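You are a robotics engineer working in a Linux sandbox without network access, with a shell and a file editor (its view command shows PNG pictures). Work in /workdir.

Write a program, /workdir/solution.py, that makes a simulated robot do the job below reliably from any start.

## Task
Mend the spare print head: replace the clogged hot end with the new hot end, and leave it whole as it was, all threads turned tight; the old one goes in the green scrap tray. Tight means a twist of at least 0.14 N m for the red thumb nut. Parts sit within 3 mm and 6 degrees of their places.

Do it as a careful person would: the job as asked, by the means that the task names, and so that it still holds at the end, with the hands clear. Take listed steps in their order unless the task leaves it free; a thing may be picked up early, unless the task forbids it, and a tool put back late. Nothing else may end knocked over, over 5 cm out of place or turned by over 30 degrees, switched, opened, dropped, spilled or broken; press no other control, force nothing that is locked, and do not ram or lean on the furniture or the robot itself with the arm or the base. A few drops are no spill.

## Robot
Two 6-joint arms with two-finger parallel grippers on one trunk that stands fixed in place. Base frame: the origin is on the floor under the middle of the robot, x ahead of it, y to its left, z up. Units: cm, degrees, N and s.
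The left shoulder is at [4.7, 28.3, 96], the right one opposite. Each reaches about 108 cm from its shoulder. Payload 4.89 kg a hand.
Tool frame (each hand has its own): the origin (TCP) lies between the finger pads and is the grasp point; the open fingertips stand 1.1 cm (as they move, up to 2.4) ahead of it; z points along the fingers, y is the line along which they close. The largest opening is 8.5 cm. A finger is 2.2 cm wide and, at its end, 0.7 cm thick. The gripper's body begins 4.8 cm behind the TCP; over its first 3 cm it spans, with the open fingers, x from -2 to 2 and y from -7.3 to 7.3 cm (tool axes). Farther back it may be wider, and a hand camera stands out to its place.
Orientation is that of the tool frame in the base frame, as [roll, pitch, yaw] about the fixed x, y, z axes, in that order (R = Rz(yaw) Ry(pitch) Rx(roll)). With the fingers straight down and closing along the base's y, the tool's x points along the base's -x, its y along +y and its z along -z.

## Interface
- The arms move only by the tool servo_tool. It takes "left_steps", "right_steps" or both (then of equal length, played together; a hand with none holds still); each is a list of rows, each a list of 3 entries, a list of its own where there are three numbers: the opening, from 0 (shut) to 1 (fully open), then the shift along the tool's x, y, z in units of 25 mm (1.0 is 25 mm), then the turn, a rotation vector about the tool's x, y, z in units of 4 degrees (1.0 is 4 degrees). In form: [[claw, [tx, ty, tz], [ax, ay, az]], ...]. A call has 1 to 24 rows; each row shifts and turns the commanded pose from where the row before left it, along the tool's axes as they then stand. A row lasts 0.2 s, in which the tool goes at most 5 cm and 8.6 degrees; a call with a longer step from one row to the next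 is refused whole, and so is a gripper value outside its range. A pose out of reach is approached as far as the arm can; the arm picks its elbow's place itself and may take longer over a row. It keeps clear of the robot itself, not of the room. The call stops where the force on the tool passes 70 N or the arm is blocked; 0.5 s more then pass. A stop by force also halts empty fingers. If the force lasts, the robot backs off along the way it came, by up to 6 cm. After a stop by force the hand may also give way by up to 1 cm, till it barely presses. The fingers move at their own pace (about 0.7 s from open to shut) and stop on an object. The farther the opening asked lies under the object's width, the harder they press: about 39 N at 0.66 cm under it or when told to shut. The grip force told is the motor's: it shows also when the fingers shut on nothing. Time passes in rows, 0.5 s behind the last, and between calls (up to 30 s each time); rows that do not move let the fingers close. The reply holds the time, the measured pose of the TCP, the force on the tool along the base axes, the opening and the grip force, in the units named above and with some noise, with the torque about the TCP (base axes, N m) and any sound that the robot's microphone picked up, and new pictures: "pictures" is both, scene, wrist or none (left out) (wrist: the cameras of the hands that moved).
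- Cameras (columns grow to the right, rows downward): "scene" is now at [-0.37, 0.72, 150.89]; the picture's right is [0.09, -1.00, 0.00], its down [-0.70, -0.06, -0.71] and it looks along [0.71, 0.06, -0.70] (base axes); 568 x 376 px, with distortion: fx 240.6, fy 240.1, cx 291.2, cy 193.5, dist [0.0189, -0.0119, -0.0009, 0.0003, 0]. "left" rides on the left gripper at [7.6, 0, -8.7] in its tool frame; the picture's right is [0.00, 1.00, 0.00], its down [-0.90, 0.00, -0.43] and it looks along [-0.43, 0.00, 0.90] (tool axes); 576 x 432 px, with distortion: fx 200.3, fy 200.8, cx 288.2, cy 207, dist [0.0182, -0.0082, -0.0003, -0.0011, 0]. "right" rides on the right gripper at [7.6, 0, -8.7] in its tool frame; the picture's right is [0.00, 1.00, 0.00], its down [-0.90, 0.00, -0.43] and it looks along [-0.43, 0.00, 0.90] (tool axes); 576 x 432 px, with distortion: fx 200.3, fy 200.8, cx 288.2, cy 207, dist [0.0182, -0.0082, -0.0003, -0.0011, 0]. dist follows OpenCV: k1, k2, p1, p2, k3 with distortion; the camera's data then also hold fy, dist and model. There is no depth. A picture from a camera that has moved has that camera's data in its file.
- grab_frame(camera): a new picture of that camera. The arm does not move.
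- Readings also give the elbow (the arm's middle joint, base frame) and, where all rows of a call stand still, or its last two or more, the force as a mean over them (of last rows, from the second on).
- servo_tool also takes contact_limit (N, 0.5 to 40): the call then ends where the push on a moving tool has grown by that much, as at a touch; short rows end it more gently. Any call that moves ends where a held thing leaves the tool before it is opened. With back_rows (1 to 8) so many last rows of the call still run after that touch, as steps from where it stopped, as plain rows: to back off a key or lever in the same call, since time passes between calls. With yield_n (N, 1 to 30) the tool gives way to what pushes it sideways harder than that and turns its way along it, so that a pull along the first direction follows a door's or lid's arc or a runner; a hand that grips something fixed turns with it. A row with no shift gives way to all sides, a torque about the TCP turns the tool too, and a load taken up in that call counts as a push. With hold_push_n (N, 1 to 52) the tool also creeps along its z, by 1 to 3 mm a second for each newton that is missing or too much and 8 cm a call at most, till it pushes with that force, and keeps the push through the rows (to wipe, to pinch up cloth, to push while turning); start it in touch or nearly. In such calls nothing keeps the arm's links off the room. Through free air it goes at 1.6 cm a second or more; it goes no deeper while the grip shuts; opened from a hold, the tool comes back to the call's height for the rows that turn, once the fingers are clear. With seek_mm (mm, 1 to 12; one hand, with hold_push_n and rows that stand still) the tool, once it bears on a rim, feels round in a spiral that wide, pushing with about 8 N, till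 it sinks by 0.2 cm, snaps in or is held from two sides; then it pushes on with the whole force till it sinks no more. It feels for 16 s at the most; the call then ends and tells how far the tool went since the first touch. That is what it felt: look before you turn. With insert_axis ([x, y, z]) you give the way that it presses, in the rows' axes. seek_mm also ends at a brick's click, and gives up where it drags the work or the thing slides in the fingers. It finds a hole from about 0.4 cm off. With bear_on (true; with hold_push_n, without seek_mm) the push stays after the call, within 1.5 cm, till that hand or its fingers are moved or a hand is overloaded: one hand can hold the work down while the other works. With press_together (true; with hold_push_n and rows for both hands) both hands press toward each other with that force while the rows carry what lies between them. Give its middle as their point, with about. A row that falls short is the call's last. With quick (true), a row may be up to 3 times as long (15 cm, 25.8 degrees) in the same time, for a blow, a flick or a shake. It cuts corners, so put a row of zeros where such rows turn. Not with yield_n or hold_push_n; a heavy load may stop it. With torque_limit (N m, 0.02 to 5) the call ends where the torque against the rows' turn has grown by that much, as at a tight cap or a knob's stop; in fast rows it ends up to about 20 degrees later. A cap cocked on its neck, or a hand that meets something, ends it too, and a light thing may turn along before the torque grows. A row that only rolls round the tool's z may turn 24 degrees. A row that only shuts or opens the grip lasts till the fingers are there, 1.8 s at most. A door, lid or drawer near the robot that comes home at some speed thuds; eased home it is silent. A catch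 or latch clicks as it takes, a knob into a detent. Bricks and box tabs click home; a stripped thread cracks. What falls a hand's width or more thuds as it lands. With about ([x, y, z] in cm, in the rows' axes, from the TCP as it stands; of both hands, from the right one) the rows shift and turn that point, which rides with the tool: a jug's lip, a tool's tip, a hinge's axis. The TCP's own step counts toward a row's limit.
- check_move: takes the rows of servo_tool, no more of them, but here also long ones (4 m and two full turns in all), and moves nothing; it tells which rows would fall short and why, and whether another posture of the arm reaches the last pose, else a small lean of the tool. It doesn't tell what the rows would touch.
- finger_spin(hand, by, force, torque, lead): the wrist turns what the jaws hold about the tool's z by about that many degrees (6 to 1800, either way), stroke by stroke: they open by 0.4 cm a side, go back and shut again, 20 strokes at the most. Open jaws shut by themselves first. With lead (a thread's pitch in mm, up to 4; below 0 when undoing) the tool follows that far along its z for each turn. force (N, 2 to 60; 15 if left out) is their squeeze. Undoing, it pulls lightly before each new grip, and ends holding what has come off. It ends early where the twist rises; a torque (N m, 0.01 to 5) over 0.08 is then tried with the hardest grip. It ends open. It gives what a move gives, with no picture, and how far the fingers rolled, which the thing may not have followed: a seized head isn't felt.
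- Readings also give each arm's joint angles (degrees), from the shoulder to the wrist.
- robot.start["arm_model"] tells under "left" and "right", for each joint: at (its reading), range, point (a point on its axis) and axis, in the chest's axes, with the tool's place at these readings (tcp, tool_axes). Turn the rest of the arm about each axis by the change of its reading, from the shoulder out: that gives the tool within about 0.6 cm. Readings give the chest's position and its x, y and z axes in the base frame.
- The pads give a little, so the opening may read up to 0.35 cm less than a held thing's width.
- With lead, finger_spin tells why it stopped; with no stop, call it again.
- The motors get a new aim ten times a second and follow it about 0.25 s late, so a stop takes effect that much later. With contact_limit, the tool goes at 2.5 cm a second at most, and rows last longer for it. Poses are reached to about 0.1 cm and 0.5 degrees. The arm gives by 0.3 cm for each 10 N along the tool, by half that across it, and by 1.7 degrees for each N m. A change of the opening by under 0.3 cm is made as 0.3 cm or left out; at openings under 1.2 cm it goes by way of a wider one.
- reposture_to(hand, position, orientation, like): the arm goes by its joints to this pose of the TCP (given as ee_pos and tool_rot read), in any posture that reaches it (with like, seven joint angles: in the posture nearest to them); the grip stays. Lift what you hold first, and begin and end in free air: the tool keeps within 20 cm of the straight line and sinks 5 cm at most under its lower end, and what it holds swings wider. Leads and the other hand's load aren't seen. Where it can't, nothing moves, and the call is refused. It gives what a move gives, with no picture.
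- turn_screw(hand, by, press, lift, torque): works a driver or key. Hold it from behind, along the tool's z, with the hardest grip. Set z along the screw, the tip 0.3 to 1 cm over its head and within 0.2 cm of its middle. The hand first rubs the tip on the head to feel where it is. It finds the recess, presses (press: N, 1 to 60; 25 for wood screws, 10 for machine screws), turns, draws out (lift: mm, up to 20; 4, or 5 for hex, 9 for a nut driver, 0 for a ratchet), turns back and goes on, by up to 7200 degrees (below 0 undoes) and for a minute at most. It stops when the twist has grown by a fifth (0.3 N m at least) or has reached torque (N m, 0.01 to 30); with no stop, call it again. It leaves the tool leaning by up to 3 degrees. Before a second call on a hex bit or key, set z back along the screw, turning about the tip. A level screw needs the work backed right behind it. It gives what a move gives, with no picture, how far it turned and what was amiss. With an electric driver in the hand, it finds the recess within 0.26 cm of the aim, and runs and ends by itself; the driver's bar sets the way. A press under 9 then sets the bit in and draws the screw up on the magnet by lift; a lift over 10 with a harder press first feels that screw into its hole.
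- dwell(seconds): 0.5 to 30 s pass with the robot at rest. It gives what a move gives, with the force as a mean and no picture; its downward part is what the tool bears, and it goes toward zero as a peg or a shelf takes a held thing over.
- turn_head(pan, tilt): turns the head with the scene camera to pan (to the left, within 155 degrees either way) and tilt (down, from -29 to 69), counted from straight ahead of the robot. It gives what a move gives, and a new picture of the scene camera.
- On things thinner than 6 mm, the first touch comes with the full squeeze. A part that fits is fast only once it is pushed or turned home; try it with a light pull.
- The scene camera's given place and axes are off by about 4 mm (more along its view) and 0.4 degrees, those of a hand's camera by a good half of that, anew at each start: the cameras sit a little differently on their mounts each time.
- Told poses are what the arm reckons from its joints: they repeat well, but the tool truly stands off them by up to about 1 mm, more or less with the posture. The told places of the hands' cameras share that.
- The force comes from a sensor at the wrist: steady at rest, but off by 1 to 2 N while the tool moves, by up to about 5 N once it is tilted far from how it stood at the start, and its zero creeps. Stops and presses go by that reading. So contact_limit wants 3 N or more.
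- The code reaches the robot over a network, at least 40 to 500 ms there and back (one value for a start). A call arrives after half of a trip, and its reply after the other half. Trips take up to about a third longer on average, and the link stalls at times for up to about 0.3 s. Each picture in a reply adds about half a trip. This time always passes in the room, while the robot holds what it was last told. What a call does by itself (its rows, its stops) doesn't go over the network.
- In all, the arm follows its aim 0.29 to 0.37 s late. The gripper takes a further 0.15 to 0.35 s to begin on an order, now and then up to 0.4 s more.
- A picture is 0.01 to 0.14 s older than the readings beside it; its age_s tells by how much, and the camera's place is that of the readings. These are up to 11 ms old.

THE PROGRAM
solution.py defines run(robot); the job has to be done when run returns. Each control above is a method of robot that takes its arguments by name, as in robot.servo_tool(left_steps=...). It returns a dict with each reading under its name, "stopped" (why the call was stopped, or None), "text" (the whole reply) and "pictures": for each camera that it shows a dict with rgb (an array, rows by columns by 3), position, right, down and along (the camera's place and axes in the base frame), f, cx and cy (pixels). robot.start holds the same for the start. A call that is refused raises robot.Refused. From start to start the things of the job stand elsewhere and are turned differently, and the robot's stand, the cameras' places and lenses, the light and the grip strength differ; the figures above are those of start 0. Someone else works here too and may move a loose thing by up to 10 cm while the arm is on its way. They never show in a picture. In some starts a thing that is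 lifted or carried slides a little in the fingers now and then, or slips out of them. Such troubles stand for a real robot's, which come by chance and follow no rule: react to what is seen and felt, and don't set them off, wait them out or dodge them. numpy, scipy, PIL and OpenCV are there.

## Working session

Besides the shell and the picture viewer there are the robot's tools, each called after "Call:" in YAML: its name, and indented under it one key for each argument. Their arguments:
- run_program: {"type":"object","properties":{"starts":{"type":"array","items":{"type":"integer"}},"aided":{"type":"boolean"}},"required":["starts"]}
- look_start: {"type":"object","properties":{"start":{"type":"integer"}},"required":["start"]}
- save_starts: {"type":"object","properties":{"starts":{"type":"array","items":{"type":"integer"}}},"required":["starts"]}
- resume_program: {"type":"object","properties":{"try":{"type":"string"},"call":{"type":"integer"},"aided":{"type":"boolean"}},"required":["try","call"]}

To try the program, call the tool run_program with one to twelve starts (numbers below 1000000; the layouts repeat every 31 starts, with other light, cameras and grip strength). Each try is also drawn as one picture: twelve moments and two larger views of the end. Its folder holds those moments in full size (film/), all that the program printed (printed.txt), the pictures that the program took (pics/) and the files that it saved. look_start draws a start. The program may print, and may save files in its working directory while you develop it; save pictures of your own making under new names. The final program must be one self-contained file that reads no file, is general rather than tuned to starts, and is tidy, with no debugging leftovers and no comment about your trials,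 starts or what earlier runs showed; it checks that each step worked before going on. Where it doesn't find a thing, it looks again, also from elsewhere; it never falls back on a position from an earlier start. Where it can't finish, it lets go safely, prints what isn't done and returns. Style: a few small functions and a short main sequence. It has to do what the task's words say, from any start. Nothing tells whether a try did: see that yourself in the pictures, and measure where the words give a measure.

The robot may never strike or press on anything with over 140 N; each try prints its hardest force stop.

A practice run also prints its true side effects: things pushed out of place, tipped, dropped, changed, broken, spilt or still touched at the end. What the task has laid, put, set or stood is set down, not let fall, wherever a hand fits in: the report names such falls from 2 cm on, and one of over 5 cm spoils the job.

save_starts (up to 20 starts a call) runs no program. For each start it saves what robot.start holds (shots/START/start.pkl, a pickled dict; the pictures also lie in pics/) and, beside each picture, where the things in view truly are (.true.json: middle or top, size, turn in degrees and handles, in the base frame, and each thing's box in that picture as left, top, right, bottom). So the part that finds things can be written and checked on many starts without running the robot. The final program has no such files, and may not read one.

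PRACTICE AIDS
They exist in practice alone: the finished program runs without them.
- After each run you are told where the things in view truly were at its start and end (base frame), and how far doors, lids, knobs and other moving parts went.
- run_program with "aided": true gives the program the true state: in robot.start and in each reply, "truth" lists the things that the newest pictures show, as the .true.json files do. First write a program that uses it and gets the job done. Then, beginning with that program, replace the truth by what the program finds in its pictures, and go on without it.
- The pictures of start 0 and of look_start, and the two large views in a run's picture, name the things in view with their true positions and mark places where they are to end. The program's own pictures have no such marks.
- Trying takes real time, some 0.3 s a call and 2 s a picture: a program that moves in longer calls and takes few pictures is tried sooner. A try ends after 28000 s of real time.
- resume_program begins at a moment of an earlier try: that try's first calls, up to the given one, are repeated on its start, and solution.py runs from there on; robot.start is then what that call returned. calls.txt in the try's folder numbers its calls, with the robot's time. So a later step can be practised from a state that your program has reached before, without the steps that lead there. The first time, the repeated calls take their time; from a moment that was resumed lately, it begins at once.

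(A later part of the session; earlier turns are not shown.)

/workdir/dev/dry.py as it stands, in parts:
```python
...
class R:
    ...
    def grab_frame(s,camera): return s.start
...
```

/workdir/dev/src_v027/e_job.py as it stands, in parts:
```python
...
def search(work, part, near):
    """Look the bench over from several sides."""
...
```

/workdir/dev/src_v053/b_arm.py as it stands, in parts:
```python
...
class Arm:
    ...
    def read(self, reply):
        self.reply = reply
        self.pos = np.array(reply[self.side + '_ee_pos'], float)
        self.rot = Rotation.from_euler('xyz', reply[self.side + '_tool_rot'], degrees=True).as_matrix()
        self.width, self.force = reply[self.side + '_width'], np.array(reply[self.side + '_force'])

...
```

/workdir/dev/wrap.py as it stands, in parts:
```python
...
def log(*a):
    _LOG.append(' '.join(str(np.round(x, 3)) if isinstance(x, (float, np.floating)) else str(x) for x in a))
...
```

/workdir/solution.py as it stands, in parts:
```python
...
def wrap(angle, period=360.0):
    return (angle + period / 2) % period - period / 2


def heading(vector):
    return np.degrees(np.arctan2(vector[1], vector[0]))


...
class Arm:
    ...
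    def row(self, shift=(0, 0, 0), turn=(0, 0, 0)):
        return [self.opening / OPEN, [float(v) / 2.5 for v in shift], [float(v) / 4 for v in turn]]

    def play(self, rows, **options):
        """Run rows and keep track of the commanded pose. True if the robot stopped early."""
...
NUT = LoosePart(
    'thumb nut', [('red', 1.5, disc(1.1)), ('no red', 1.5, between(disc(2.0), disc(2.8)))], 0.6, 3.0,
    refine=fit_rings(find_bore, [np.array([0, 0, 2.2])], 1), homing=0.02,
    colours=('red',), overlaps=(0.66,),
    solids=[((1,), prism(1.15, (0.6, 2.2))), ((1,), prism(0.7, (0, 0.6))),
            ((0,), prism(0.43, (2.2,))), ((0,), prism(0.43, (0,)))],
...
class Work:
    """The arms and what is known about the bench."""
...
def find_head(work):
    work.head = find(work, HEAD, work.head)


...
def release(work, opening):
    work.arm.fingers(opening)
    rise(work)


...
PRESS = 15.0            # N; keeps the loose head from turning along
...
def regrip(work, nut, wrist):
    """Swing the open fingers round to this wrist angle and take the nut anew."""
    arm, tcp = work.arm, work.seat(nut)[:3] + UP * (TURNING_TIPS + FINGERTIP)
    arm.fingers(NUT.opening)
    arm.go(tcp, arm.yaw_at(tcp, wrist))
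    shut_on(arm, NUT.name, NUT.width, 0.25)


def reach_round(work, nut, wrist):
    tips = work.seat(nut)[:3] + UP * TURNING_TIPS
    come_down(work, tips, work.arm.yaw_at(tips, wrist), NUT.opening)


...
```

Call:
run_program:
  starts: [94,104,110,111,112,113,114,115,118,119,121,122]

```text
start 94: the program ran to its end; ended at 1085 s after 468 calls; force stops 0; side effects: none; picture: runs/053_start94/film.png
truly, at the start (base frame, cm): spare print head middle [76.8, 1.1, 83.0], turned -38.0 degrees; new hot end middle [92.1, -16.0, 81.1], turned 43.0 degrees; fan shroud middle [78.1, 0.1, 83.6], turned -38.0 degrees; red thumb nut middle [75.9, -2.7, 85.7], turned -38.0 degrees; red thumb nut middle [80.3, 2.9, 85.7], turned -38.0 degrees; green scrap tray top [65.1, 14.8, 80.4], turned -45.0 degrees; cross screwdriver middle [66.5, 49.5, 92.5], turned 39.0 degrees; green scrap tray middle [65.1, 14.8, 81.1], turned -45.0 degrees; red spare gear middle [74.2, 29.7, 80.7], turned -5.0 degrees; blue spare gear middle [80.6, 28.3, 80.7], turned -25.0 degrees; yellow spare gear middle [81.3, 21.9, 80.7], turned -45.0 degrees
truly, at the end (base frame, cm): spare print head middle [76.8, 1.3, 83.0], turned -40.0 degrees; new hot end middle [78.6, -0.2, 83.0], turned -39.0 degrees; fan shroud middle [78.1, 0.3, 83.6], turned -40.0 degrees; red thumb nut middle [75.8, -2.6, 85.7], turned -178.0 degrees; red thumb nut middle [80.4, 3.0, 85.7], turned 180.0 degrees; clogged hot end middle [65.3, 14.4, 81.5], turned -45.0 degrees; green scrap tray top [65.1, 14.8, 80.4], turned -45.0 degrees; cross screwdriver middle [66.5, 49.5, 92.5], turned 39.0 degrees; wiping cloth middle [49.1, 65.8, 91.3], its own corners [[32.0, 66.0, 91.3], [48.1,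 49.2, 91.4], [65.2, 65.4, 91.3], [49.1, 82.2, 91.3]], 100% lying open
truly, parts that move: dryer heat dial turns from 0 (shut) to 240 (open) degrees: 0 at the start, 0 to 0 on the way, 0 at the end; dryer start button slides from 0 (shut) to 2 (open) mm: -0 at the start, -0 to -0 on the way, -0 at the end
put on: the fingers did not shut on the new hot end
calls 468 time 1085.1 cpu 29

start 104: the program ran to its end; ended at 1119 s after 486 calls; force stops 0; side effects: none; picture: runs/053_start104/film.png
truly, at the start (base frame, cm): spare print head middle [84.4, -4.3, 83.0], turned -48.0 degrees; new hot end middle [92.9, -15.0, 81.1], turned 45.0 degrees; fan shroud middle [85.5, -5.5, 83.6], turned -48.0 degrees; red thumb nut middle [82.8, -7.9, 85.7], turned -48.0 degrees; red thumb nut middle [88.2, -3.1, 85.7], turned -48.0 degrees; green scrap tray top [75.7, 11.3, 80.4], turned -45.0 degrees; cross screwdriver middle [77.1, 46.0, 92.5], turned 39.0 degrees; green scrap tray middle [75.7, 11.3, 81.1], turned -45.0 degrees; red spare gear middle [84.8, 26.2, 80.7], turned -5.0 degrees; wiping cloth middle [59.6, 62.3, 91.3], its own corners [[42.6, 62.5, 91.3], [58.7, 45.7, 91.4], [75.8, 61.9, 91.3], [59.7, 78.7, 91.3]], 100% lying open
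truly, at the end (base frame, cm): spare print head middle [81.4, -5.9, 83.0], turned -43.0 degrees; new hot end middle [83.0, -7.4, 83.0], turned -42.0 degrees; fan shroud middle [82.6, -6.9, 83.6], turned -43.0 degrees; red thumb nut middle [80.2, -9.6, 85.7], turned -178.0 degrees; red thumb nut middle [85.0, -4.3, 85.7], turned 175.0 degrees; clogged hot end middle [76.0, 10.9, 81.5], turned -45.0 degrees; green scrap tray top [75.7, 11.3, 80.4], turned -45.0 degrees; wiping cloth middle [59.6, 62.3, 91.3], its own corners [[42.6, 62.5, 91.3], [58.7, 45.7, 91.4], [75.8, 61.9, 91.3], [59.7, 78.7, 91.3]], 100% lying open; cross screwdriver middle [77.1, 46.0, 92.5], turned 39.0 degrees
truly, parts that move: dryer heat dial turns from 0 (shut) to 240 (open) degrees: 0 at the start, 0 to 0 on the way, 0 at the end; dryer start button slides from 0 (shut) to 2 (open) mm: -0 at the start, -0 to -0 on the way, -0 at the end
put on: the new hot end has slid in the fingers
calls 486 time 1118.5 cpu 30

start 110: the program ran to its end; ended at 909 s after 447 calls; force stops 0; side effects: none; picture: runs/053_start110/film.png
truly, at the start (base frame, cm): spare print head middle [75.7, 0.9, 83.0], turned -45.0 degrees; new hot end middle [68.2, -4.9, 81.1], turned -36.0 degrees; fan shroud middle [76.9, -0.3, 83.6], turned -45.0 degrees; red thumb nut middle [74.3, -2.9, 85.7], turned -45.0 degrees; red thumb nut middle [79.4, 2.2, 85.7], turned -45.0 degrees; clogged hot end middle [77.3, -0.7, 83.0], turned -45.0 degrees; green scrap tray top [61.5, 11.3, 80.4], turned -45.0 degrees; cross screwdriver middle [62.9, 46.0, 92.5], turned 39.0 degrees; green scrap tray middle [61.5, 11.3, 81.1], turned -45.0 degrees; red spare gear middle [70.7, 26.2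, 80.7], turned -5.0 degrees; blue spare gear middle [77.1, 24.7, 80.7], turned -25.0 degrees; yellow spare gear middle [77.8, 18.4, 80.7], turned -45.0 degrees; dryer heat dial middle [88.8, 21.7, 84.2], turned to 0.0 degrees (shut 0.0, open 240.0); wiping cloth middle [45.5, 62.2, 91.3], its own corners [[28.5, 62.5, 91.3], [44.6, 45.6, 91.4], [61.7, 61.8, 91.3], [45.6, 78.6, 91.3]], 100% lying open; printed case lid middle [85.9, 12.4, 80.8], turned -41.0 degrees
truly, at the end (base frame, cm): spare print head middle [75.4, 0.8, 83.0], turned -39.0 degrees; new hot end middle [77.2, -0.6, 83.0], turned -39.0 degrees; fan shroud middle [76.7, -0.2, 83.6], turned -39.0 degrees; red thumb nut middle [74.4, -3.0, 85.7], turned 174.0 degrees; red thumb nut middle [79.0, 2.6, 85.7], turned 174.0 degrees; clogged hot end middle [62.0, 11.1, 81.5], turned -45.0 degrees; green scrap tray top [61.5, 11.3, 80.4], turned -45.0 degrees; cross screwdriver middle [62.9, 46.0, 92.5], turned 39.0 degrees; wiping cloth middle [45.5, 62.2, 91.3], its own corners [[28.5, 62.5, 91.3], [44.6, 45.6, 91.4], [61.7, 61.8, 91.3], [45.6, 78.6, 91.3]], 100% lying open
truly, parts that move: dryer heat dial turns from 0 (shut) to 240 (open) degrees: 0 at the start, 0 to 0 on the way, 0 at the end; dryer start button slides from 0 (shut) to 2 (open) mm: -0 at the start, -0 to -0 on the way, -0 at the end
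calls 447 time 908.8 cpu 27

start 111: the program ran to its end; ended at 948 s after 469 calls; force stops 0; side effects: none; picture: runs/053_start111/film.png
truly, at the start (base frame, cm): spare print head middle [83.5, -9.0, 83.0], turned -44.0 degrees; new hot end middle [87.9, 4.4, 81.1], turned 107.0 degrees; fan shroud middle [84.7, -10.1, 83.6], turned -44.0 degrees; red thumb nut middle [82.2, -12.7, 85.7], turned -44.0 degrees; red thumb nut middle [87.2, -7.6, 85.7], turned -44.0 degrees; green scrap tray top [72.1, 7.8, 80.4], turned -45.0 degrees; cross screwdriver middle [73.5, 42.5, 92.5], turned 39.0 degrees; green scrap tray middle [72.1, 7.8, 81.1], turned -45.0 degrees; red spare gear middle [81.3, 22.7, 80.7], turned -5.0 degrees; wiping cloth middle [56.1, 58.7, 91.3], its own corners [[39.0, 58.9, 91.3], [55.2, 42.1, 91.4], [72.3, 58.3, 91.3], [56.2, 75.1, 91.3]], 100% lying open; blue spare gear middle [87.7, 21.2, 80.7], turned -25.0 degrees
truly, at the end (base frame, cm): spare print head middle [83.3, -9.4, 83.0], turned -43.0 degrees; new hot end middle [84.9, -11.0, 83.0], turned -43.0 degrees; fan shroud middle [84.5, -10.6, 83.6], turned -43.0 degrees; red thumb nut middle [82.1, -13.2, 85.7], turned 179.0 degrees; red thumb nut middle [87.0, -7.9, 85.7], turned -178.0 degrees; clogged hot end middle [72.3, 7.4, 81.5], turned -45.0 degrees; green scrap tray top [72.1, 7.8, 80.4], turned -45.0 degrees; wiping cloth middle [56.1, 58.7, 91.3], its own corners [[39.0, 58.9, 91.3], [55.2, 42.1, 91.4], [72.3, 58.3, 91.3], [56.2, 75.1, 91.3]], 100% lying open; cross screwdriver middle [73.5, 42.5, 92.5], turned 39.0 degrees
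truly, parts that move: dryer heat dial turns from 0 (shut) to 240 (open) degrees: 0 at the start, 0 to 0 on the way, 0 at the end; dryer start button slides from 0 (shut) to 2 (open) mm: -0 at the start, -0 to -0 on the way, -0 at the end
calls 469 time 947.7 cpu 29

start 112: the program ran to its end; ended at 876 s after 443 calls; force stops 0; side effects: none; picture: runs/053_start112/film.png
truly, at the start (base frame, cm): spare print head middle [78.1, -4.2, 83.0], turned -59.0 degrees; new hot end middle [97.2, -14.4, 81.1], turned 175.0 degrees; fan shroud middle [79.0, -5.6, 83.6], turned -59.0 degrees; red thumb nut middle [75.9, -7.5, 85.7], turned -59.0 degrees; red thumb nut middle [82.0, -3.7, 85.7], turned -59.0 degrees; clogged hot end middle [79.3, -6.1, 83.0], turned -59.0 degrees; green scrap tray top [61.5, 11.3, 80.4], turned -45.0 degrees; cross screwdriver middle [62.9, 46.0, 92.5], turned 39.0 degrees; green scrap tray middle [61.5, 11.3, 81.1], turned -45.0 degrees; red spare gear middle [70.7, 26.2, 80.7], turned -5.0 degrees; blue spare gear middle [77.1, 24.7, 80.7], turned -25.0 degrees; yellow spare gear middle [77.8, 18.4, 80.7], turned -45.0 degrees; yellow filament offcut middle [77.9, 29.9, 80.1], turned -37.0 degrees; dryer heat dial middle [88.8, 21.7, 84.2], turned to 0.0 degrees (shut 0.0, open 240.0)
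truly, at the end (base frame, cm): spare print head middle [78.1, -4.4, 83.0], turned -58.0 degrees; new hot end middle [79.2, -6.3, 83.0], turned -58.0 degrees; fan shroud middle [78.9, -5.8, 83.6], turned -58.0 degrees; red thumb nut middle [75.9, -7.7, 85.7], turned 175.0 degrees; red thumb nut middle [82.0, -3.9, 85.7], turned 168.0 degrees; clogged hot end middle [61.9, 11.1, 81.5], turned -45.0 degrees; green scrap tray top [61.5, 11.3, 80.4], turned -45.0 degrees; cross screwdriver middle [62.9, 46.0, 92.5], turned 39.0 degrees; wiping cloth middle [45.5, 62.2, 91.3], its own corners [[28.5, 62.5, 91.3], [44.6, 45.6, 91.4], [61.7, 61.8, 91.3], [45.6, 78.6, 91.3]], 100% lying open
truly, parts that move: dryer heat dial turns from 0 (shut) to 240 (open) degrees: 0 at the start, 0 to 0 on the way, 0 at the end; dryer start button slides from 0 (shut) to 2 (open) mm: -0 at the start, -0 to -0 on the way, -0 at the end
calls 443 time 875.5 cpu 27

start 113: the program ran to its end; ended at 1034 s after 470 calls; force stops 0; side effects: none; picture: runs/053_start113/film.png
truly, at the start (base frame, cm): spare print head middle [83.1, -4.1, 83.0], turned -50.0 degrees; new hot end middle [94.7, -14.2, 81.1], turned 81.0 degrees; fan shroud middle [84.2, -5.4, 83.6], turned -50.0 degrees; red thumb nut middle [81.5, -7.7, 85.7], turned -50.0 degrees; red thumb nut middle [87.0, -3.0, 85.7], turned -50.0 degrees; clogged hot end middle [84.6, -5.8, 83.0], turned -50.0 degrees; green scrap tray top [72.1, 7.8, 80.4], turned -45.0 degrees; cross screwdriver middle [73.5, 42.4, 92.5], turned 39.0 degrees; wiping cloth middle [56.1, 58.7, 91.3], its own corners [[39.1, 58.9, 91.3], [55.2, 42.1, 91.4], [72.3, 58.3, 91.3], [56.2, 75.1, 91.3]], 100% lying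 open; red spare gear middle [81.3, 22.6, 80.7], turned -5.0 degrees; green scrap tray middle [72.1, 7.8, 81.1], turned -45.0 degrees; blue spare gear middle [87.7, 21.2, 80.7], turned -25.0 degrees
truly, at the end (base frame, cm): spare print head middle [81.9, -5.1, 83.0], turned -46.0 degrees; new hot end middle [83.4, -6.7, 83.0], turned -45.0 degrees; fan shroud middle [83.1, -6.2, 83.6], turned -46.0 degrees; red thumb nut middle [80.5, -8.8, 85.7], turned 173.0 degrees; red thumb nut middle [85.6, -3.7, 85.7], turned 173.0 degrees; clogged hot end middle [72.4, 7.5, 81.5], turned -45.0 degrees; green scrap tray top [72.1, 7.8, 80.4], turned -45.0 degrees; wiping cloth middle [56.1, 58.7, 91.3], its own corners [[39.1, 58.9, 91.3], [55.2, 42.1, 91.4], [72.3, 58.3, 91.3], [56.2, 75.1, 91.3]], 100% lying open; cross screwdriver middle [73.5, 42.4, 92.5], turned 39.0 degrees
truly, parts that move: dryer start button slides from 0 (shut) to 2 (open) mm: -0 at the start, -0 to -0 on the way, -0 at the end; dryer heat dial turns from 0 (shut) to 240 (open) degrees: 0 at the start, 0 to 0 on the way, 0 at the end
put on: the thumb nut slipped out of the fingers
calls 470 time 1033.7 cpu 30

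start 114: the program ran to its end; ended at 1084 s after 456 calls; force stops 0; side effects: none; picture: runs/053_start114/film.png
truly, at the start (base frame, cm): spare print head middle [81.1, -19.3, 83.0], turned -7.0 degrees; new hot end middle [79.0, -1.4, 81.1], turned 124.0 degrees; fan shroud middle [82.8, -19.5, 83.6], turned -7.0 degrees; red thumb nut middle [82.3, -23.0, 85.7], turned -7.0 degrees; red thumb nut middle [83.2, -15.9, 85.7], turned -7.0 degrees; clogged hot end middle [83.4, -19.6, 83.0], turned -7.0 degrees; green scrap tray top [61.5, 4.3, 80.4], turned -45.0 degrees; green scrap tray middle [61.5, 4.3, 81.1], turned -45.0 degrees; cross screwdriver middle [62.9, 38.9, 92.5], turned 39.0 degrees; red spare gear middle [70.7, 19.1, 80.7], turned -5.0 degrees; blue spare gear middle [77.1, 17.7, 80.7], turned -25.0 degrees; yellow spare gear middle [77.8, 11.3, 80.7], turned -45.0 degrees; yellow filament offcut middle [77.9, 22.8, 80.1], turned -37.0 degrees; dryer heat dial middle [88.8, 14.6, 84.2], turned to 0.0 degrees (shut 0.0, open 240.0); printed case lid middle [85.9, 5.3, 80.8], turned -41.0 degrees
truly, at the end (base frame, cm): spare print head middle [81.1, -19.5, 83.0], turned -16.0 degrees; new hot end middle [83.3, -20.1, 83.0], turned -16.0 degrees; fan shroud middle [82.7, -19.9, 83.6], turned -16.0 degrees; red thumb nut middle [81.6, -23.4, 85.7], turned -154.0 degrees; red thumb nut middle [83.7, -16.5, 85.7], turned -152.0 degrees; clogged hot end middle [61.9, 4.0, 81.5], turned -45.0 degrees; green scrap tray top [61.5, 4.3, 80.4], turned -45.0 degrees; cross screwdriver middle [62.9, 38.9, 92.5], turned 39.0 degrees; wiping cloth middle [45.5, 55.2, 91.3], its own corners [[28.4, 55.4, 91.3], [44.6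, 38.6, 91.4], [61.7, 54.8, 91.3], [45.6, 71.6, 91.3]], 100% lying open; top drawer middle [51.3, 58.4, 77.9], slid to 0.0 (shut 0.0, open 44.5)
truly, parts that move: dryer heat dial turns from 0 (shut) to 240 (open) degrees: 0 at the start, 0 to 0 on the way, 0 at the end; top drawer slides from 0 (shut) to 445 (open) mm: 0 at the start, 0 to 0 on the way, 0 at the end; dryer start button slides from 0 (shut) to 2 (open) mm: -0 at the start, -0 to -0 on the way, -0 at the end
calls 456 time 1083.8 cpu 29

start 115: the program ran to its end; ended at 994 s after 443 calls; force stops 0; side effects: none; picture: runs/053_start115/film.png
truly, at the start (base frame, cm): spare print head middle [79.4, -1.7, 83.0], turned -61.0 degrees; new hot end middle [84.3, -21.5, 81.1], turned -170.0 degrees; fan shroud middle [80.2, -3.2, 83.6], turned -61.0 degrees; red thumb nut middle [77.0, -4.9, 85.7], turned -61.0 degrees; red thumb nut middle [83.3, -1.4, 85.7], turned -61.0 degrees; clogged hot end middle [80.5, -3.7, 83.0], turned -61.0 degrees; green scrap tray top [65.1, 7.8, 80.4], turned -45.0 degrees; cross screwdriver middle [66.5, 42.4, 92.5], turned 39.0 degrees; red spare gear middle [74.2, 22.6, 80.7], turned -5.0 degrees; yellow filament offcut middle [81.4, 26.3, 80.1], turned -37.0 degrees; blue spare gear middle [80.6, 21.2, 80.7], turned -25.0 degrees; yellow spare gear middle [81.3, 14.8, 80.7], turned -45.0 degrees; green scrap tray middle [65.1, 7.8, 81.1], turned -45.0 degrees; wiping cloth middle [49.1, 58.7, 91.3], its own corners [[32.0, 58.9, 91.3], [48.1, 42.1, 91.4], [65.2, 58.3, 91.3], [49.1, 75.1, 91.3]], 100% lying open; dryer heat dial middle [92.4, 18.1, 84.2], turned to 0.0 degrees (shut 0.0, open 240.0); dryer lid middle [102.2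, 34.3, 92.0], turned to -0.0 degrees (shut 0.0, open 92.0)
truly, at the end (base frame, cm): spare print head middle [79.3, -2.2, 83.0], turned -58.0 degrees; new hot end middle [80.5, -4.0, 83.0], turned -58.0 degrees; fan shroud middle [80.2, -3.5, 83.6], turned -58.0 degrees; red thumb nut middle [77.1, -5.5, 85.7], turned 174.0 degrees; red thumb nut middle [83.2, -1.7, 85.7], turned 167.0 degrees; clogged hot end middle [65.5, 7.4, 81.5], turned -45.0 degrees; green scrap tray top [65.1, 7.8, 80.4], turned -45.0 degrees; cross screwdriver middle [66.5, 42.4, 92.5], turned 39.0 degrees; wiping cloth middle [49.1, 58.7, 91.3], its own corners [[32.0, 58.9, 91.3], [48.1, 42.1, 91.4], [65.2, 58.3, 91.3], [49.1, 75.1, 91.3]], 100% lying open
truly, parts that move: dryer heat dial turns from 0 (shut) to 240 (open) degrees: 0 at the start, 0 to 0 on the way, 0 at the end; dryer lid turns from 0 (shut) to 92 (open) degrees: -0 at the start, -0 to -0 on the way, -0 at the end; dryer start button slides from 0 (shut) to 2 (open) mm: -0 at the start, -0 to -0 on the way, -0 at the end
calls 443 time 993.6 cpu 27

start 118: the program ran to its end; ended at 1007 s after 499 calls; force stops 0; side effects: none; picture: runs/053_start118/film.png
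truly, at the start (base frame, cm): spare print head middle [82.5, -10.2, 83.0], turned -57.0 degrees; new hot end middle [71.4, -16.4, 81.1], turned 10.0 degrees; fan shroud middle [83.4, -11.6, 83.6], turned -57.0 degrees; red thumb nut middle [80.4, -13.5, 85.7], turned -57.0 degrees; red thumb nut middle [86.5, -9.7, 85.7], turned -57.0 degrees; clogged hot end middle [83.8, -12.1, 83.0], turned -57.0 degrees; green scrap tray top [65.1, 0.7, 80.4], turned -45.0 degrees; cross screwdriver middle [66.5, 35.4, 92.5], turned 39.0 degrees; green scrap tray middle [65.1, 0.7, 81.1], turned -45.0 degrees; red spare gear middle [74.2, 15.6, 80.7], turned -5.0 degrees; blue spare gear middle [80.6, 14.2, 80.7], turned -25.0 degrees; yellow spare gear middle [81.3, 7.8, 80.7], turned -45.0 degrees; yellow filament offcut middle [81.4, 19.3, 80.1], turned -37.0 degrees; wiping cloth middle [49.0, 51.6, 91.3], its own corners [[32.0, 51.9, 91.3], [48.1, 35.1, 91.4], [65.2, 51.2, 91.3], [49.1, 68.0, 91.3]], 100% lying open; dryer heat dial middle [92.4, 11.1, 84.2], turned to 0.0 degrees (shut 0.0, open 240.0)
truly, at the end (base frame, cm): spare print head middle [82.3, -9.5, 83.0], turned -57.0 degrees; new hot end middle [83.5, -11.4, 83.0], turned -56.0 degrees; fan shroud middle [83.2, -10.9, 83.6], turned -56.0 degrees; red thumb nut middle [80.2, -12.9, 85.7], turned 155.0 degrees; red thumb nut middle [86.2, -8.9, 85.7], turned 150.0 degrees; clogged hot end middle [65.4, 0.4, 81.5], turned -45.0 degrees; green scrap tray top [65.1, 0.7, 80.4], turned -45.0 degrees; wiping cloth middle [49.0, 51.6, 91.3], its own corners [[32.0, 51.9, 91.3], [48.1, 35.1, 91.4], [65.2, 51.2, 91.3], [49.1, 68.0, 91.3]], 100% lying open; cross screwdriver middle [66.5, 35.4, 92.5], turned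 39.0 degrees; top drawer middle [54.9, 54.9, 77.9], slid to 0.0 (shut 0.0, open 44.5)
truly, parts that move: dryer heat dial turns from 0 (shut) to 240 (open) degrees: 0 at the start, 0 to 0 on the way, 0 at the end; top drawer slides from 0 (shut) to 445 (open) mm: 0 at the start, 0 to 0 on the way, 0 at the end; dryer start button slides from 0 (shut) to 2 (open) mm: -0 at the start, -0 to -0 on the way, -0 at the end
put on: the fingers did not shut on the new hot end
calls 499 time 1006.8 cpu 32

start 119: the program ran to its end; ended at 1187 s after 484 calls; force stops 0; side effects: none; picture: runs/053_start119/film.png
truly, at the start (base frame, cm): spare print head middle [69.3, -2.0, 83.0], turned -43.0 degrees; new hot end middle [72.5, 12.5, 81.1], turned -72.0 degrees; fan shroud middle [70.6, -3.1, 83.6], turned -43.0 degrees; red thumb nut middle [68.1, -5.7, 85.7], turned -43.0 degrees; red thumb nut middle [73.0, -0.4, 85.7], turned -43.0 degrees; clogged hot end middle [71.0, -3.5, 83.0], turned -43.0 degrees; green scrap tray top [58.0, 14.8, 80.4], turned -45.0 degrees; cross screwdriver middle [59.4, 49.5, 92.5], turned 39.0 degrees; red spare gear middle [67.2, 29.7, 80.7], turned -5.0 degrees; blue spare gear middle [73.5, 28.3, 80.7], turned -25.0 degrees; green scrap tray middle [58.0, 14.8, 81.1], turned -45.0 degrees; yellow filament offcut middle [74.4, 33.4, 80.1], turned -37.0 degrees; yellow spare gear middle [74.2, 21.9, 80.7], turned -45.0 degrees; dryer heat dial middle [85.3, 25.2, 84.2], turned to 0.0 degrees (shut 0.0, open 240.0); printed case lid middle [82.4, 15.9, 80.8], turned -41.0 degrees; dryer start button middle [90.4, 21.1, 84.5], slid to -0.0 (shut 0.0, open 0.2)
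truly, at the end (base frame, cm): spare print head middle [69.1, -2.1, 83.0], turned -44.0 degrees; new hot end middle [70.7, -3.6, 83.0], turned -44.0 degrees; fan shroud middle [70.2, -3.2, 83.6], turned -44.0 degrees; red thumb nut middle [67.8, -5.8, 85.7], turned -179.0 degrees; red thumb nut middle [72.8, -0.6, 85.7], turned 175.0 degrees; clogged hot end middle [58.3, 14.5, 81.5], turned -45.0 degrees; green scrap tray top [58.0, 14.8, 80.4], turned -45.0 degrees; cross screwdriver middle [59.4, 49.5, 92.5], turned 39.0 degrees; wiping cloth middle [42.0, 65.8, 91.3], its own corners [[24.9, 66.0, 91.3], [41.0, 49.2, 91.4], [58.2, 65.4, 91.3], [42.0, 82.2, 91.3]], 100% lying open; red spare gear middle [67.2, 29.7, 80.7], turned -5.0 degrees; green scrap tray middle [58.0, 14.8, 81.1], turned -45.0 degrees
truly, parts that move: dryer heat dial turns from 0 (shut) to 240 (open) degrees: 0 at the start, 0 to 0 on the way, 0 at the end; dryer start button slides from 0 (shut) to 2 (open) mm: -0 at the start, -0 to -0 on the way, -0 at the end
put on: the new hot end has slid in the fingers
calls 484 time 1186.7 cpu 30

start 121: the program ran to its end; ended at 1023 s after 467 calls; force stops 0; side effects: none; picture: runs/053_start121/film.png
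truly, at the start (base frame, cm): spare print head middle [73.2, -2.8, 83.0], turned -42.0 degrees; new hot end middle [97.3, -18.8, 81.1], turned -142.0 degrees; fan shroud middle [74.4, -3.9, 83.6], turned -42.0 degrees; red thumb nut middle [72.0, -6.6, 85.7], turned -42.0 degrees; red thumb nut middle [76.8, -1.3, 85.7], turned -42.0 degrees; clogged hot end middle [74.8, -4.3, 83.0], turned -42.0 degrees; green scrap tray top [61.5, 11.3, 80.4], turned -45.0 degrees; green scrap tray middle [61.5, 11.3, 81.1], turned -45.0 degrees; red spare gear middle [70.7, 26.2, 80.7], turned -5.0 degrees; cross screwdriver middle [62.9, 46.0, 92.5], turned 39.0 degrees; yellow spare gear middle [77.8, 18.4, 80.7], turned -45.0 degrees; blue spare gear middle [77.1, 24.7, 80.7], turned -25.0 degrees; yellow filament offcut middle [77.9, 29.9, 80.1], turned -37.0 degrees; printed case lid middle [85.9, 12.4, 80.8], turned -41.0 degrees; dryer heat dial middle [88.8, 21.7, 84.2], turned to 0.0 degrees (shut 0.0, open 240.0)
truly, at the end (base frame, cm): spare print head middle [73.0, -3.2, 83.0], turned -44.0 degrees; new hot end middle [74.6, -4.7, 83.0], turned -44.0 degrees; fan shroud middle [74.3, -4.3, 83.6], turned -44.0 degrees; red thumb nut middle [71.7, -6.9, 85.7], turned 178.0 degrees; red thumb nut middle [76.7, -1.7, 85.7], turned 179.0 degrees; clogged hot end middle [61.9, 10.9, 81.5], turned -45.0 degrees; green scrap tray top [61.5, 11.3, 80.4], turned -45.0 degrees; cross screwdriver middle [62.9, 46.0, 92.5], turned 39.0 degrees; wiping cloth middle [45.5, 62.2, 91.3], its own corners [[28.5, 62.5, 91.3], [44.6, 45.6, 91.4], [61.7, 61.8, 91.3], [45.6, 78.6, 91.3]], 100% lying open
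truly, parts that move: dryer heat dial turns from 0 (shut) to 240 (open) degrees: 0 at the start, 0 to 0 on the way, 0 at the end; dryer start button slides from 0 (shut) to 2 (open) mm: -0 at the start, -0 to -0 on the way, -0 at the end
put on: the fan shroud slipped out of the fingers
calls 467 time 1022.7 cpu 29

start 122: the program ran to its end; ended at 1009 s after 455 calls; force stops 0; side effects: none; picture: runs/053_start122/film.png
truly, at the start (base frame, cm): spare print head middle [86.7, -9.3, 83.0], turned -20.0 degrees; new hot end middle [93.0, -28.0, 81.1], turned -178.0 degrees; fan shroud middle [88.3, -9.8, 83.6], turned -20.0 degrees; red thumb nut middle [87.1, -13.2, 85.7], turned -20.0 degrees; red thumb nut middle [89.5, -6.5, 85.7], turned -20.0 degrees; green scrap tray top [68.6, 4.3, 80.4], turned -45.0 degrees; cross screwdriver middle [70.0, 38.9, 92.5], turned 39.0 degrees; green scrap tray middle [68.6, 4.3, 81.1], turned -45.0 degrees; red spare gear middle [77.8, 19.1, 80.7], turned -5.0 degrees; blue spare gear middle [84.1, 17.7, 80.7], turned -25.0 degrees; yellow spare gear middle [84.8, 11.3, 80.7], turned -45.0 degrees
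truly, at the end (base frame, cm): spare print head middle [83.8, -10.2, 83.0], turned -19.0 degrees; new hot end middle [85.9, -10.9, 83.0], turned -20.0 degrees; fan shroud middle [85.4, -10.7, 83.6], turned -20.0 degrees; red thumb nut middle [84.1, -14.1, 85.7], turned -152.0 degrees; red thumb nut middle [86.5, -7.3, 85.7], turned -153.0 degrees; clogged hot end middle [69.1, 4.0, 81.5], turned -45.0 degrees; green scrap tray top [68.6, 4.3, 80.4], turned -45.0 degrees; wiping cloth middle [52.6, 55.2, 91.3], its own corners [[35.5, 55.4, 91.3], [51.6, 38.6, 91.4], [68.8, 54.8, 91.3], [52.6, 71.6, 91.3]], 100% lying open; cross screwdriver middle [70.0, 38.9, 92.5], turned 39.0 degrees
truly, parts that move: dryer start button slides from 0 (shut) to 2 (open) mm: -0 at the start, -0 to -0 on the way, -0 at the end; dryer heat dial turns from 0 (shut) to 240 (open) degrees: 0 at the start, 0 to 0 on the way, 0 at the end
calls 455 time 1008.9 cpu 28
```

```bash
cd /workdir; python - <<'EOF'
import glob,re,collections
import numpy as np
snd=collections.Counter()
for f in sorted(glob.glob('runs/053*/log.txt')+glob.glob('runs/051*/log.txt')):
    L=open(f).read().split('\n'); tq=[]
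    for l in L:
        if "'torque_limit': 0.26" in l and 'stopped' in l: tq.append(float(re.search(r'Mz (\S+)',l)[1]))
        for m in re.finditer(r"'([^']*(?:sound|hear)[^']*)'",l): snd[re.sub(r'[\d.]+','#',m[1])[:80]]+=1
    h=[float(l.split()[-1]) for l in L if l.startswith('height')]
    print(f[5:-8],tq,h[1:],sum('seek ' in l for l in L),sum(l.startswith('push') for l in L))
print(snd)
EOF
grep -h -B8 "has slid" runs/053_start{104,119}/log.txt | grep "grip_error"
```

```text
051_start100 [-0.19, -0.18] [-0.01, 0.0, 0.02, -0.11, -0.6, -0.13, -0.59] 1 0
051_start101 [-0.19, -0.22] [0.02, -0.01, 0.01, -0.12, -0.58, -0.11, -0.58] 2 0
051_start104 [-0.16, -0.23] [-0.01, 0.02, 0.0, 0.02, -0.12, -0.59, -0.09, -0.57] 3 0
051_start105 [-0.17, -0.12] [0.0, -0.01, 0.0, -0.12, -0.59, -0.13, -0.6] 0 0
051_start107 [-0.22, -0.1] [0.01, 0.01, 0.01, -0.09, -0.58, -0.1, -0.58] 2 0
051_start108 [-0.21, -0.08] [0.0, -0.01, 0.02, -0.11, -0.61, -0.1, -0.58] 1 0
051_start62 [-0.18, -0.19] [0.01, -0.01, 0.02, -0.09, -0.59, -0.13, -0.62] 0 0
051_start85 [-0.16, -0.19] [-0.01, 0.0, 0.01, -0.1, -0.59, -0.1, -0.6] 1 0
051_start94 [] [] 0 0
051_start96 [-0.23, -0.15] [0.02, 0.02, 0.03, -0.1, -0.57, -0.08, -0.56] 1 0
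051_start98 [-0.15, -0.14] [0.01, 0.02, -0.02, -0.12, -0.6, -0.1, -0.58] 0 0
051_start99 [-0.22, -0.13] [0.01, 0.01, 0.01, -0.12, -0.59, -0.12, -0.61] 1 0
053_start104 [-0.19, -0.21] [0.02, 0.0, 0.02, -0.1, -0.59, -0.12, -0.6] 2 0
053_start110 [-0.06, -0.09] [-0.01, 0.01, 0.01, -0.14, -0.6, -0.12, -0.59] 2 0
053_start111 [-0.21, -0.22] [0.0, -0.01, 0.02, -0.11, -0.59, -0.13, -0.59] 1 0
053_start112 [-0.08, -0.19] [0.0, -0.02, 0.0, -0.12, -0.59, -0.11, -0.6] 0 0
053_start113 [-0.11, -0.09] [-0.02, -0.02, -0.01, -0.14, -0.61, -0.14, -0.62] 1 0
053_start114 [-0.1, -0.17] [-0.04, -0.03, -0.03, -0.15, -0.64, -0.14, -0.62] 4 0
053_start115 [-0.21, -0.11] [0.01, 0.0, 0.0, -0.09, -0.58, -0.12, -0.59] 0 0
053_start118 [-0.23, -0.21] [-0.01, 0.01, -0.02, -0.14, -0.61, -0.12, -0.62] 4 0
053_start119 [-0.17, -0.17] [-0.01, -0.02, 0.0, -0.12, -0.59, -0.11, -0.61] 0 0
053_start121 [-0.17, -0.11] [0.02, -0.01, 0.0, 0.01, -0.12, -0.59, -0.11, -0.59] 1 0
053_start122 [-0.18, -0.2] [0.01, 0.0, 0.01, -0.12, -0.6, -0.15, -0.61] 3 0
053_start94 [-0.26, -0.12] [-0.01, -0.02, -0.03, -0.12, -0.6, -0.14, -0.6] 1 0
Counter()
grip_error new hot end [ 0.15 -0.   -0.  ] [0.73]
grip_error new hot end [ 0.17 -0.02 -0.  ] [0.78]
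grip_error new hot end [ 0.1 -0.   0. ] [0.79]
grip_error new hot end [0.51 0.03 0.  ] [0.44]
```

```bash
cd /workdir && cat > dev/mktight.py <<'EOF'
import re, sys, glob
run = sys.argv[1]
vec = lambda l: [float(v) for v in l.split('[')[1].split(']')[0].split()]
for l in open('/workdir/runs/%s/log.txt' % run):
    if l.startswith('STEP withdraw'): break
    m = re.match(r'#(\d+) (?:t\S+ ([lr]))?', l)
    if m: n = int(m[1]); side = m[2] or side
    if l.startswith('calibrate'): mount = vec(l)[:6]
    if l.startswith('inspect print head ['): head = vec(l)
code = 'STATE = %r\n' % dict(side=side, mount=mount, head=head) + '''
def run(robot):
    robot.start['pictures'] = {s: robot.grab_frame(camera=s)['pictures'][s] for s in ('left', 'right')}
    work = Work(robot)
    arm = work.main = work.arm = work.left if STATE['side'] == 'l' else work.right
    work.head = np.array(STATE['head']); arm.mount = np.array(STATE['mount'])
    for nut, way in zip(work.nuts, (1, -1)):
        find_head(work)
        reach_round(work, nut, 0); regrip(work, nut, 0)
        arm.play([arm.row()] * 6, hold_push_n=PRESS, bear_on=True)
        y0, out = heading(arm.rot[:, 0]), []
        for k in range(14):
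            arm.play([arm.row(turn=(0, 0, 0.5 * way if k < 8 else 3 * way))] + [arm.row()] * 2, hold_push_n=PRESS, bear_on=True)
            out.append((round(float(wrap(y0 - heading(arm.rot[:, 0]))), 1), arm.reply[arm.side + '_moment'][2]))
        print('tighter' if way > 0 else 'undo', out)
        arm.aim, arm.aim_rot = arm.pos, arm.rot
        release(work, NUT.opening)
    find_head(work)
'''
src = ''.join(open(f).read() for f in sorted(glob.glob('/workdir/src/[a-f]_*.py')))
open('/workdir/solution.py', 'w').write(src + code + open('/workdir/dev/wrap.py').read())
print('call', n)
EOF
python dev/mktight.py 053_start110
```

```text
call 444
```

Call:
resume_program:
  try: "053_start110"
  call: 444

```text
start 110: the program ran to its end; ended at 972 s after 52 calls; force stops 0; side effects: none; picture: runs/054_start110/film.png
truly, at the start (base frame, cm): spare print head middle [75.7, 0.9, 83.0], turned -45.0 degrees; new hot end middle [68.2, -4.9, 81.1], turned -36.0 degrees; fan shroud middle [76.9, -0.3, 83.6], turned -45.0 degrees; red thumb nut middle [74.3, -2.9, 85.7], turned -45.0 degrees; red thumb nut middle [79.4, 2.2, 85.7], turned -45.0 degrees; clogged hot end middle [77.3, -0.7, 83.0], turned -45.0 degrees; green scrap tray top [61.5, 11.3, 80.4], turned -45.0 degrees; cross screwdriver middle [62.9, 46.0, 92.5], turned 39.0 degrees; green scrap tray middle [61.5, 11.3, 81.1], turned -45.0 degrees; red spare gear middle [70.7, 26.2, 80.7], turned -5.0 degrees; blue spare gear middle [77.1, 24.7, 80.7], turned -25.0 degrees; yellow spare gear middle [77.8, 18.4, 80.7], turned -45.0 degrees; dryer heat dial middle [88.8, 21.7, 84.2], turned to 0.0 degrees (shut 0.0, open 240.0); wiping cloth middle [45.5, 62.2, 91.3], its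 own corners [[28.5, 62.5, 91.3], [44.6, 45.6, 91.4], [61.7, 61.8, 91.3], [45.6, 78.6, 91.3]], 100% lying open; printed case lid middle [85.9, 12.4, 80.8], turned -41.0 degrees
truly, at the end (base frame, cm): spare print head middle [75.4, 0.8, 83.0], turned -39.0 degrees; new hot end middle [77.2, -0.6, 83.0], turned -39.0 degrees; fan shroud middle [76.8, -0.2, 83.6], turned -39.0 degrees; red thumb nut middle [74.4, -3.0, 85.7], turned -176.0 degrees; red thumb nut middle [79.0, 2.6, 85.7], turned 164.0 degrees; clogged hot end middle [62.0, 11.1, 81.5], turned -45.0 degrees; green scrap tray top [61.5, 11.3, 80.4], turned -45.0 degrees; printed case lid middle [85.9, 12.4, 80.8], turned -41.0 degrees; green scrap tray middle [61.5, 11.3, 81.1], turned -45.0 degrees; yellow spare gear middle [77.8, 18.4, 80.7], turned -45.0 degrees; blue spare gear middle [77.1, 24.7, 80.7], turned -25.0 degrees; dryer heat dial middle [88.8, 21.7, 84.2], turned to 0.0 degrees (shut 0.0, open 240.0); half printed block middle [96.5, 9.5, 80.6], turned -17.0 degrees; dryer start button middle [93.9, 17.6, 84.5], slid to -0.0 (shut 0.0, open 0.2); red spare gear middle [70.7, 26.2, 80.7], turned -5.0 degrees; white calibration cube middle [101.1, 10.6, 81.0], turned -37.0 degrees
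truly, parts that move: dryer heat dial turns from 0 (shut) to 240 (open) degrees: 0 at the start, 0 to 0 on the way, 0 at the end; dryer start button slides from 0 (shut) to 2 (open) mm: -0 at the start, -0 to -0 on the way, -0 at the end
tighter [(0.2, 0.18), (0.8, 0.19), (1.4, 0.17), (1.7, 0.21), (2.4, 0.22), (2.6, 0.15), (3.3, 0.23), (3.9, 0.24), (6.7, 0.22), (9.5, 0.27), (12.8, 0.23), (15.7, 0.19), (18.8, 0.16), (21.6, 0.16)]
undo [(-0.5, -0.03), (-1.0, -0.02), (-1.5, -0.02), (-2.0, -0.02), (-2.5, 0.0), (-3.0, -0.02), (-3.5, 0.03), (-4.1, -0.01), (-7.2, 0.02), (-10.1, -0.12), (-13.0, -0.16), (-15.8, -0.15), (-18.7, -0.13), (-21.7, -0.09)]
calls 52 time 971.5 cpu 3
```

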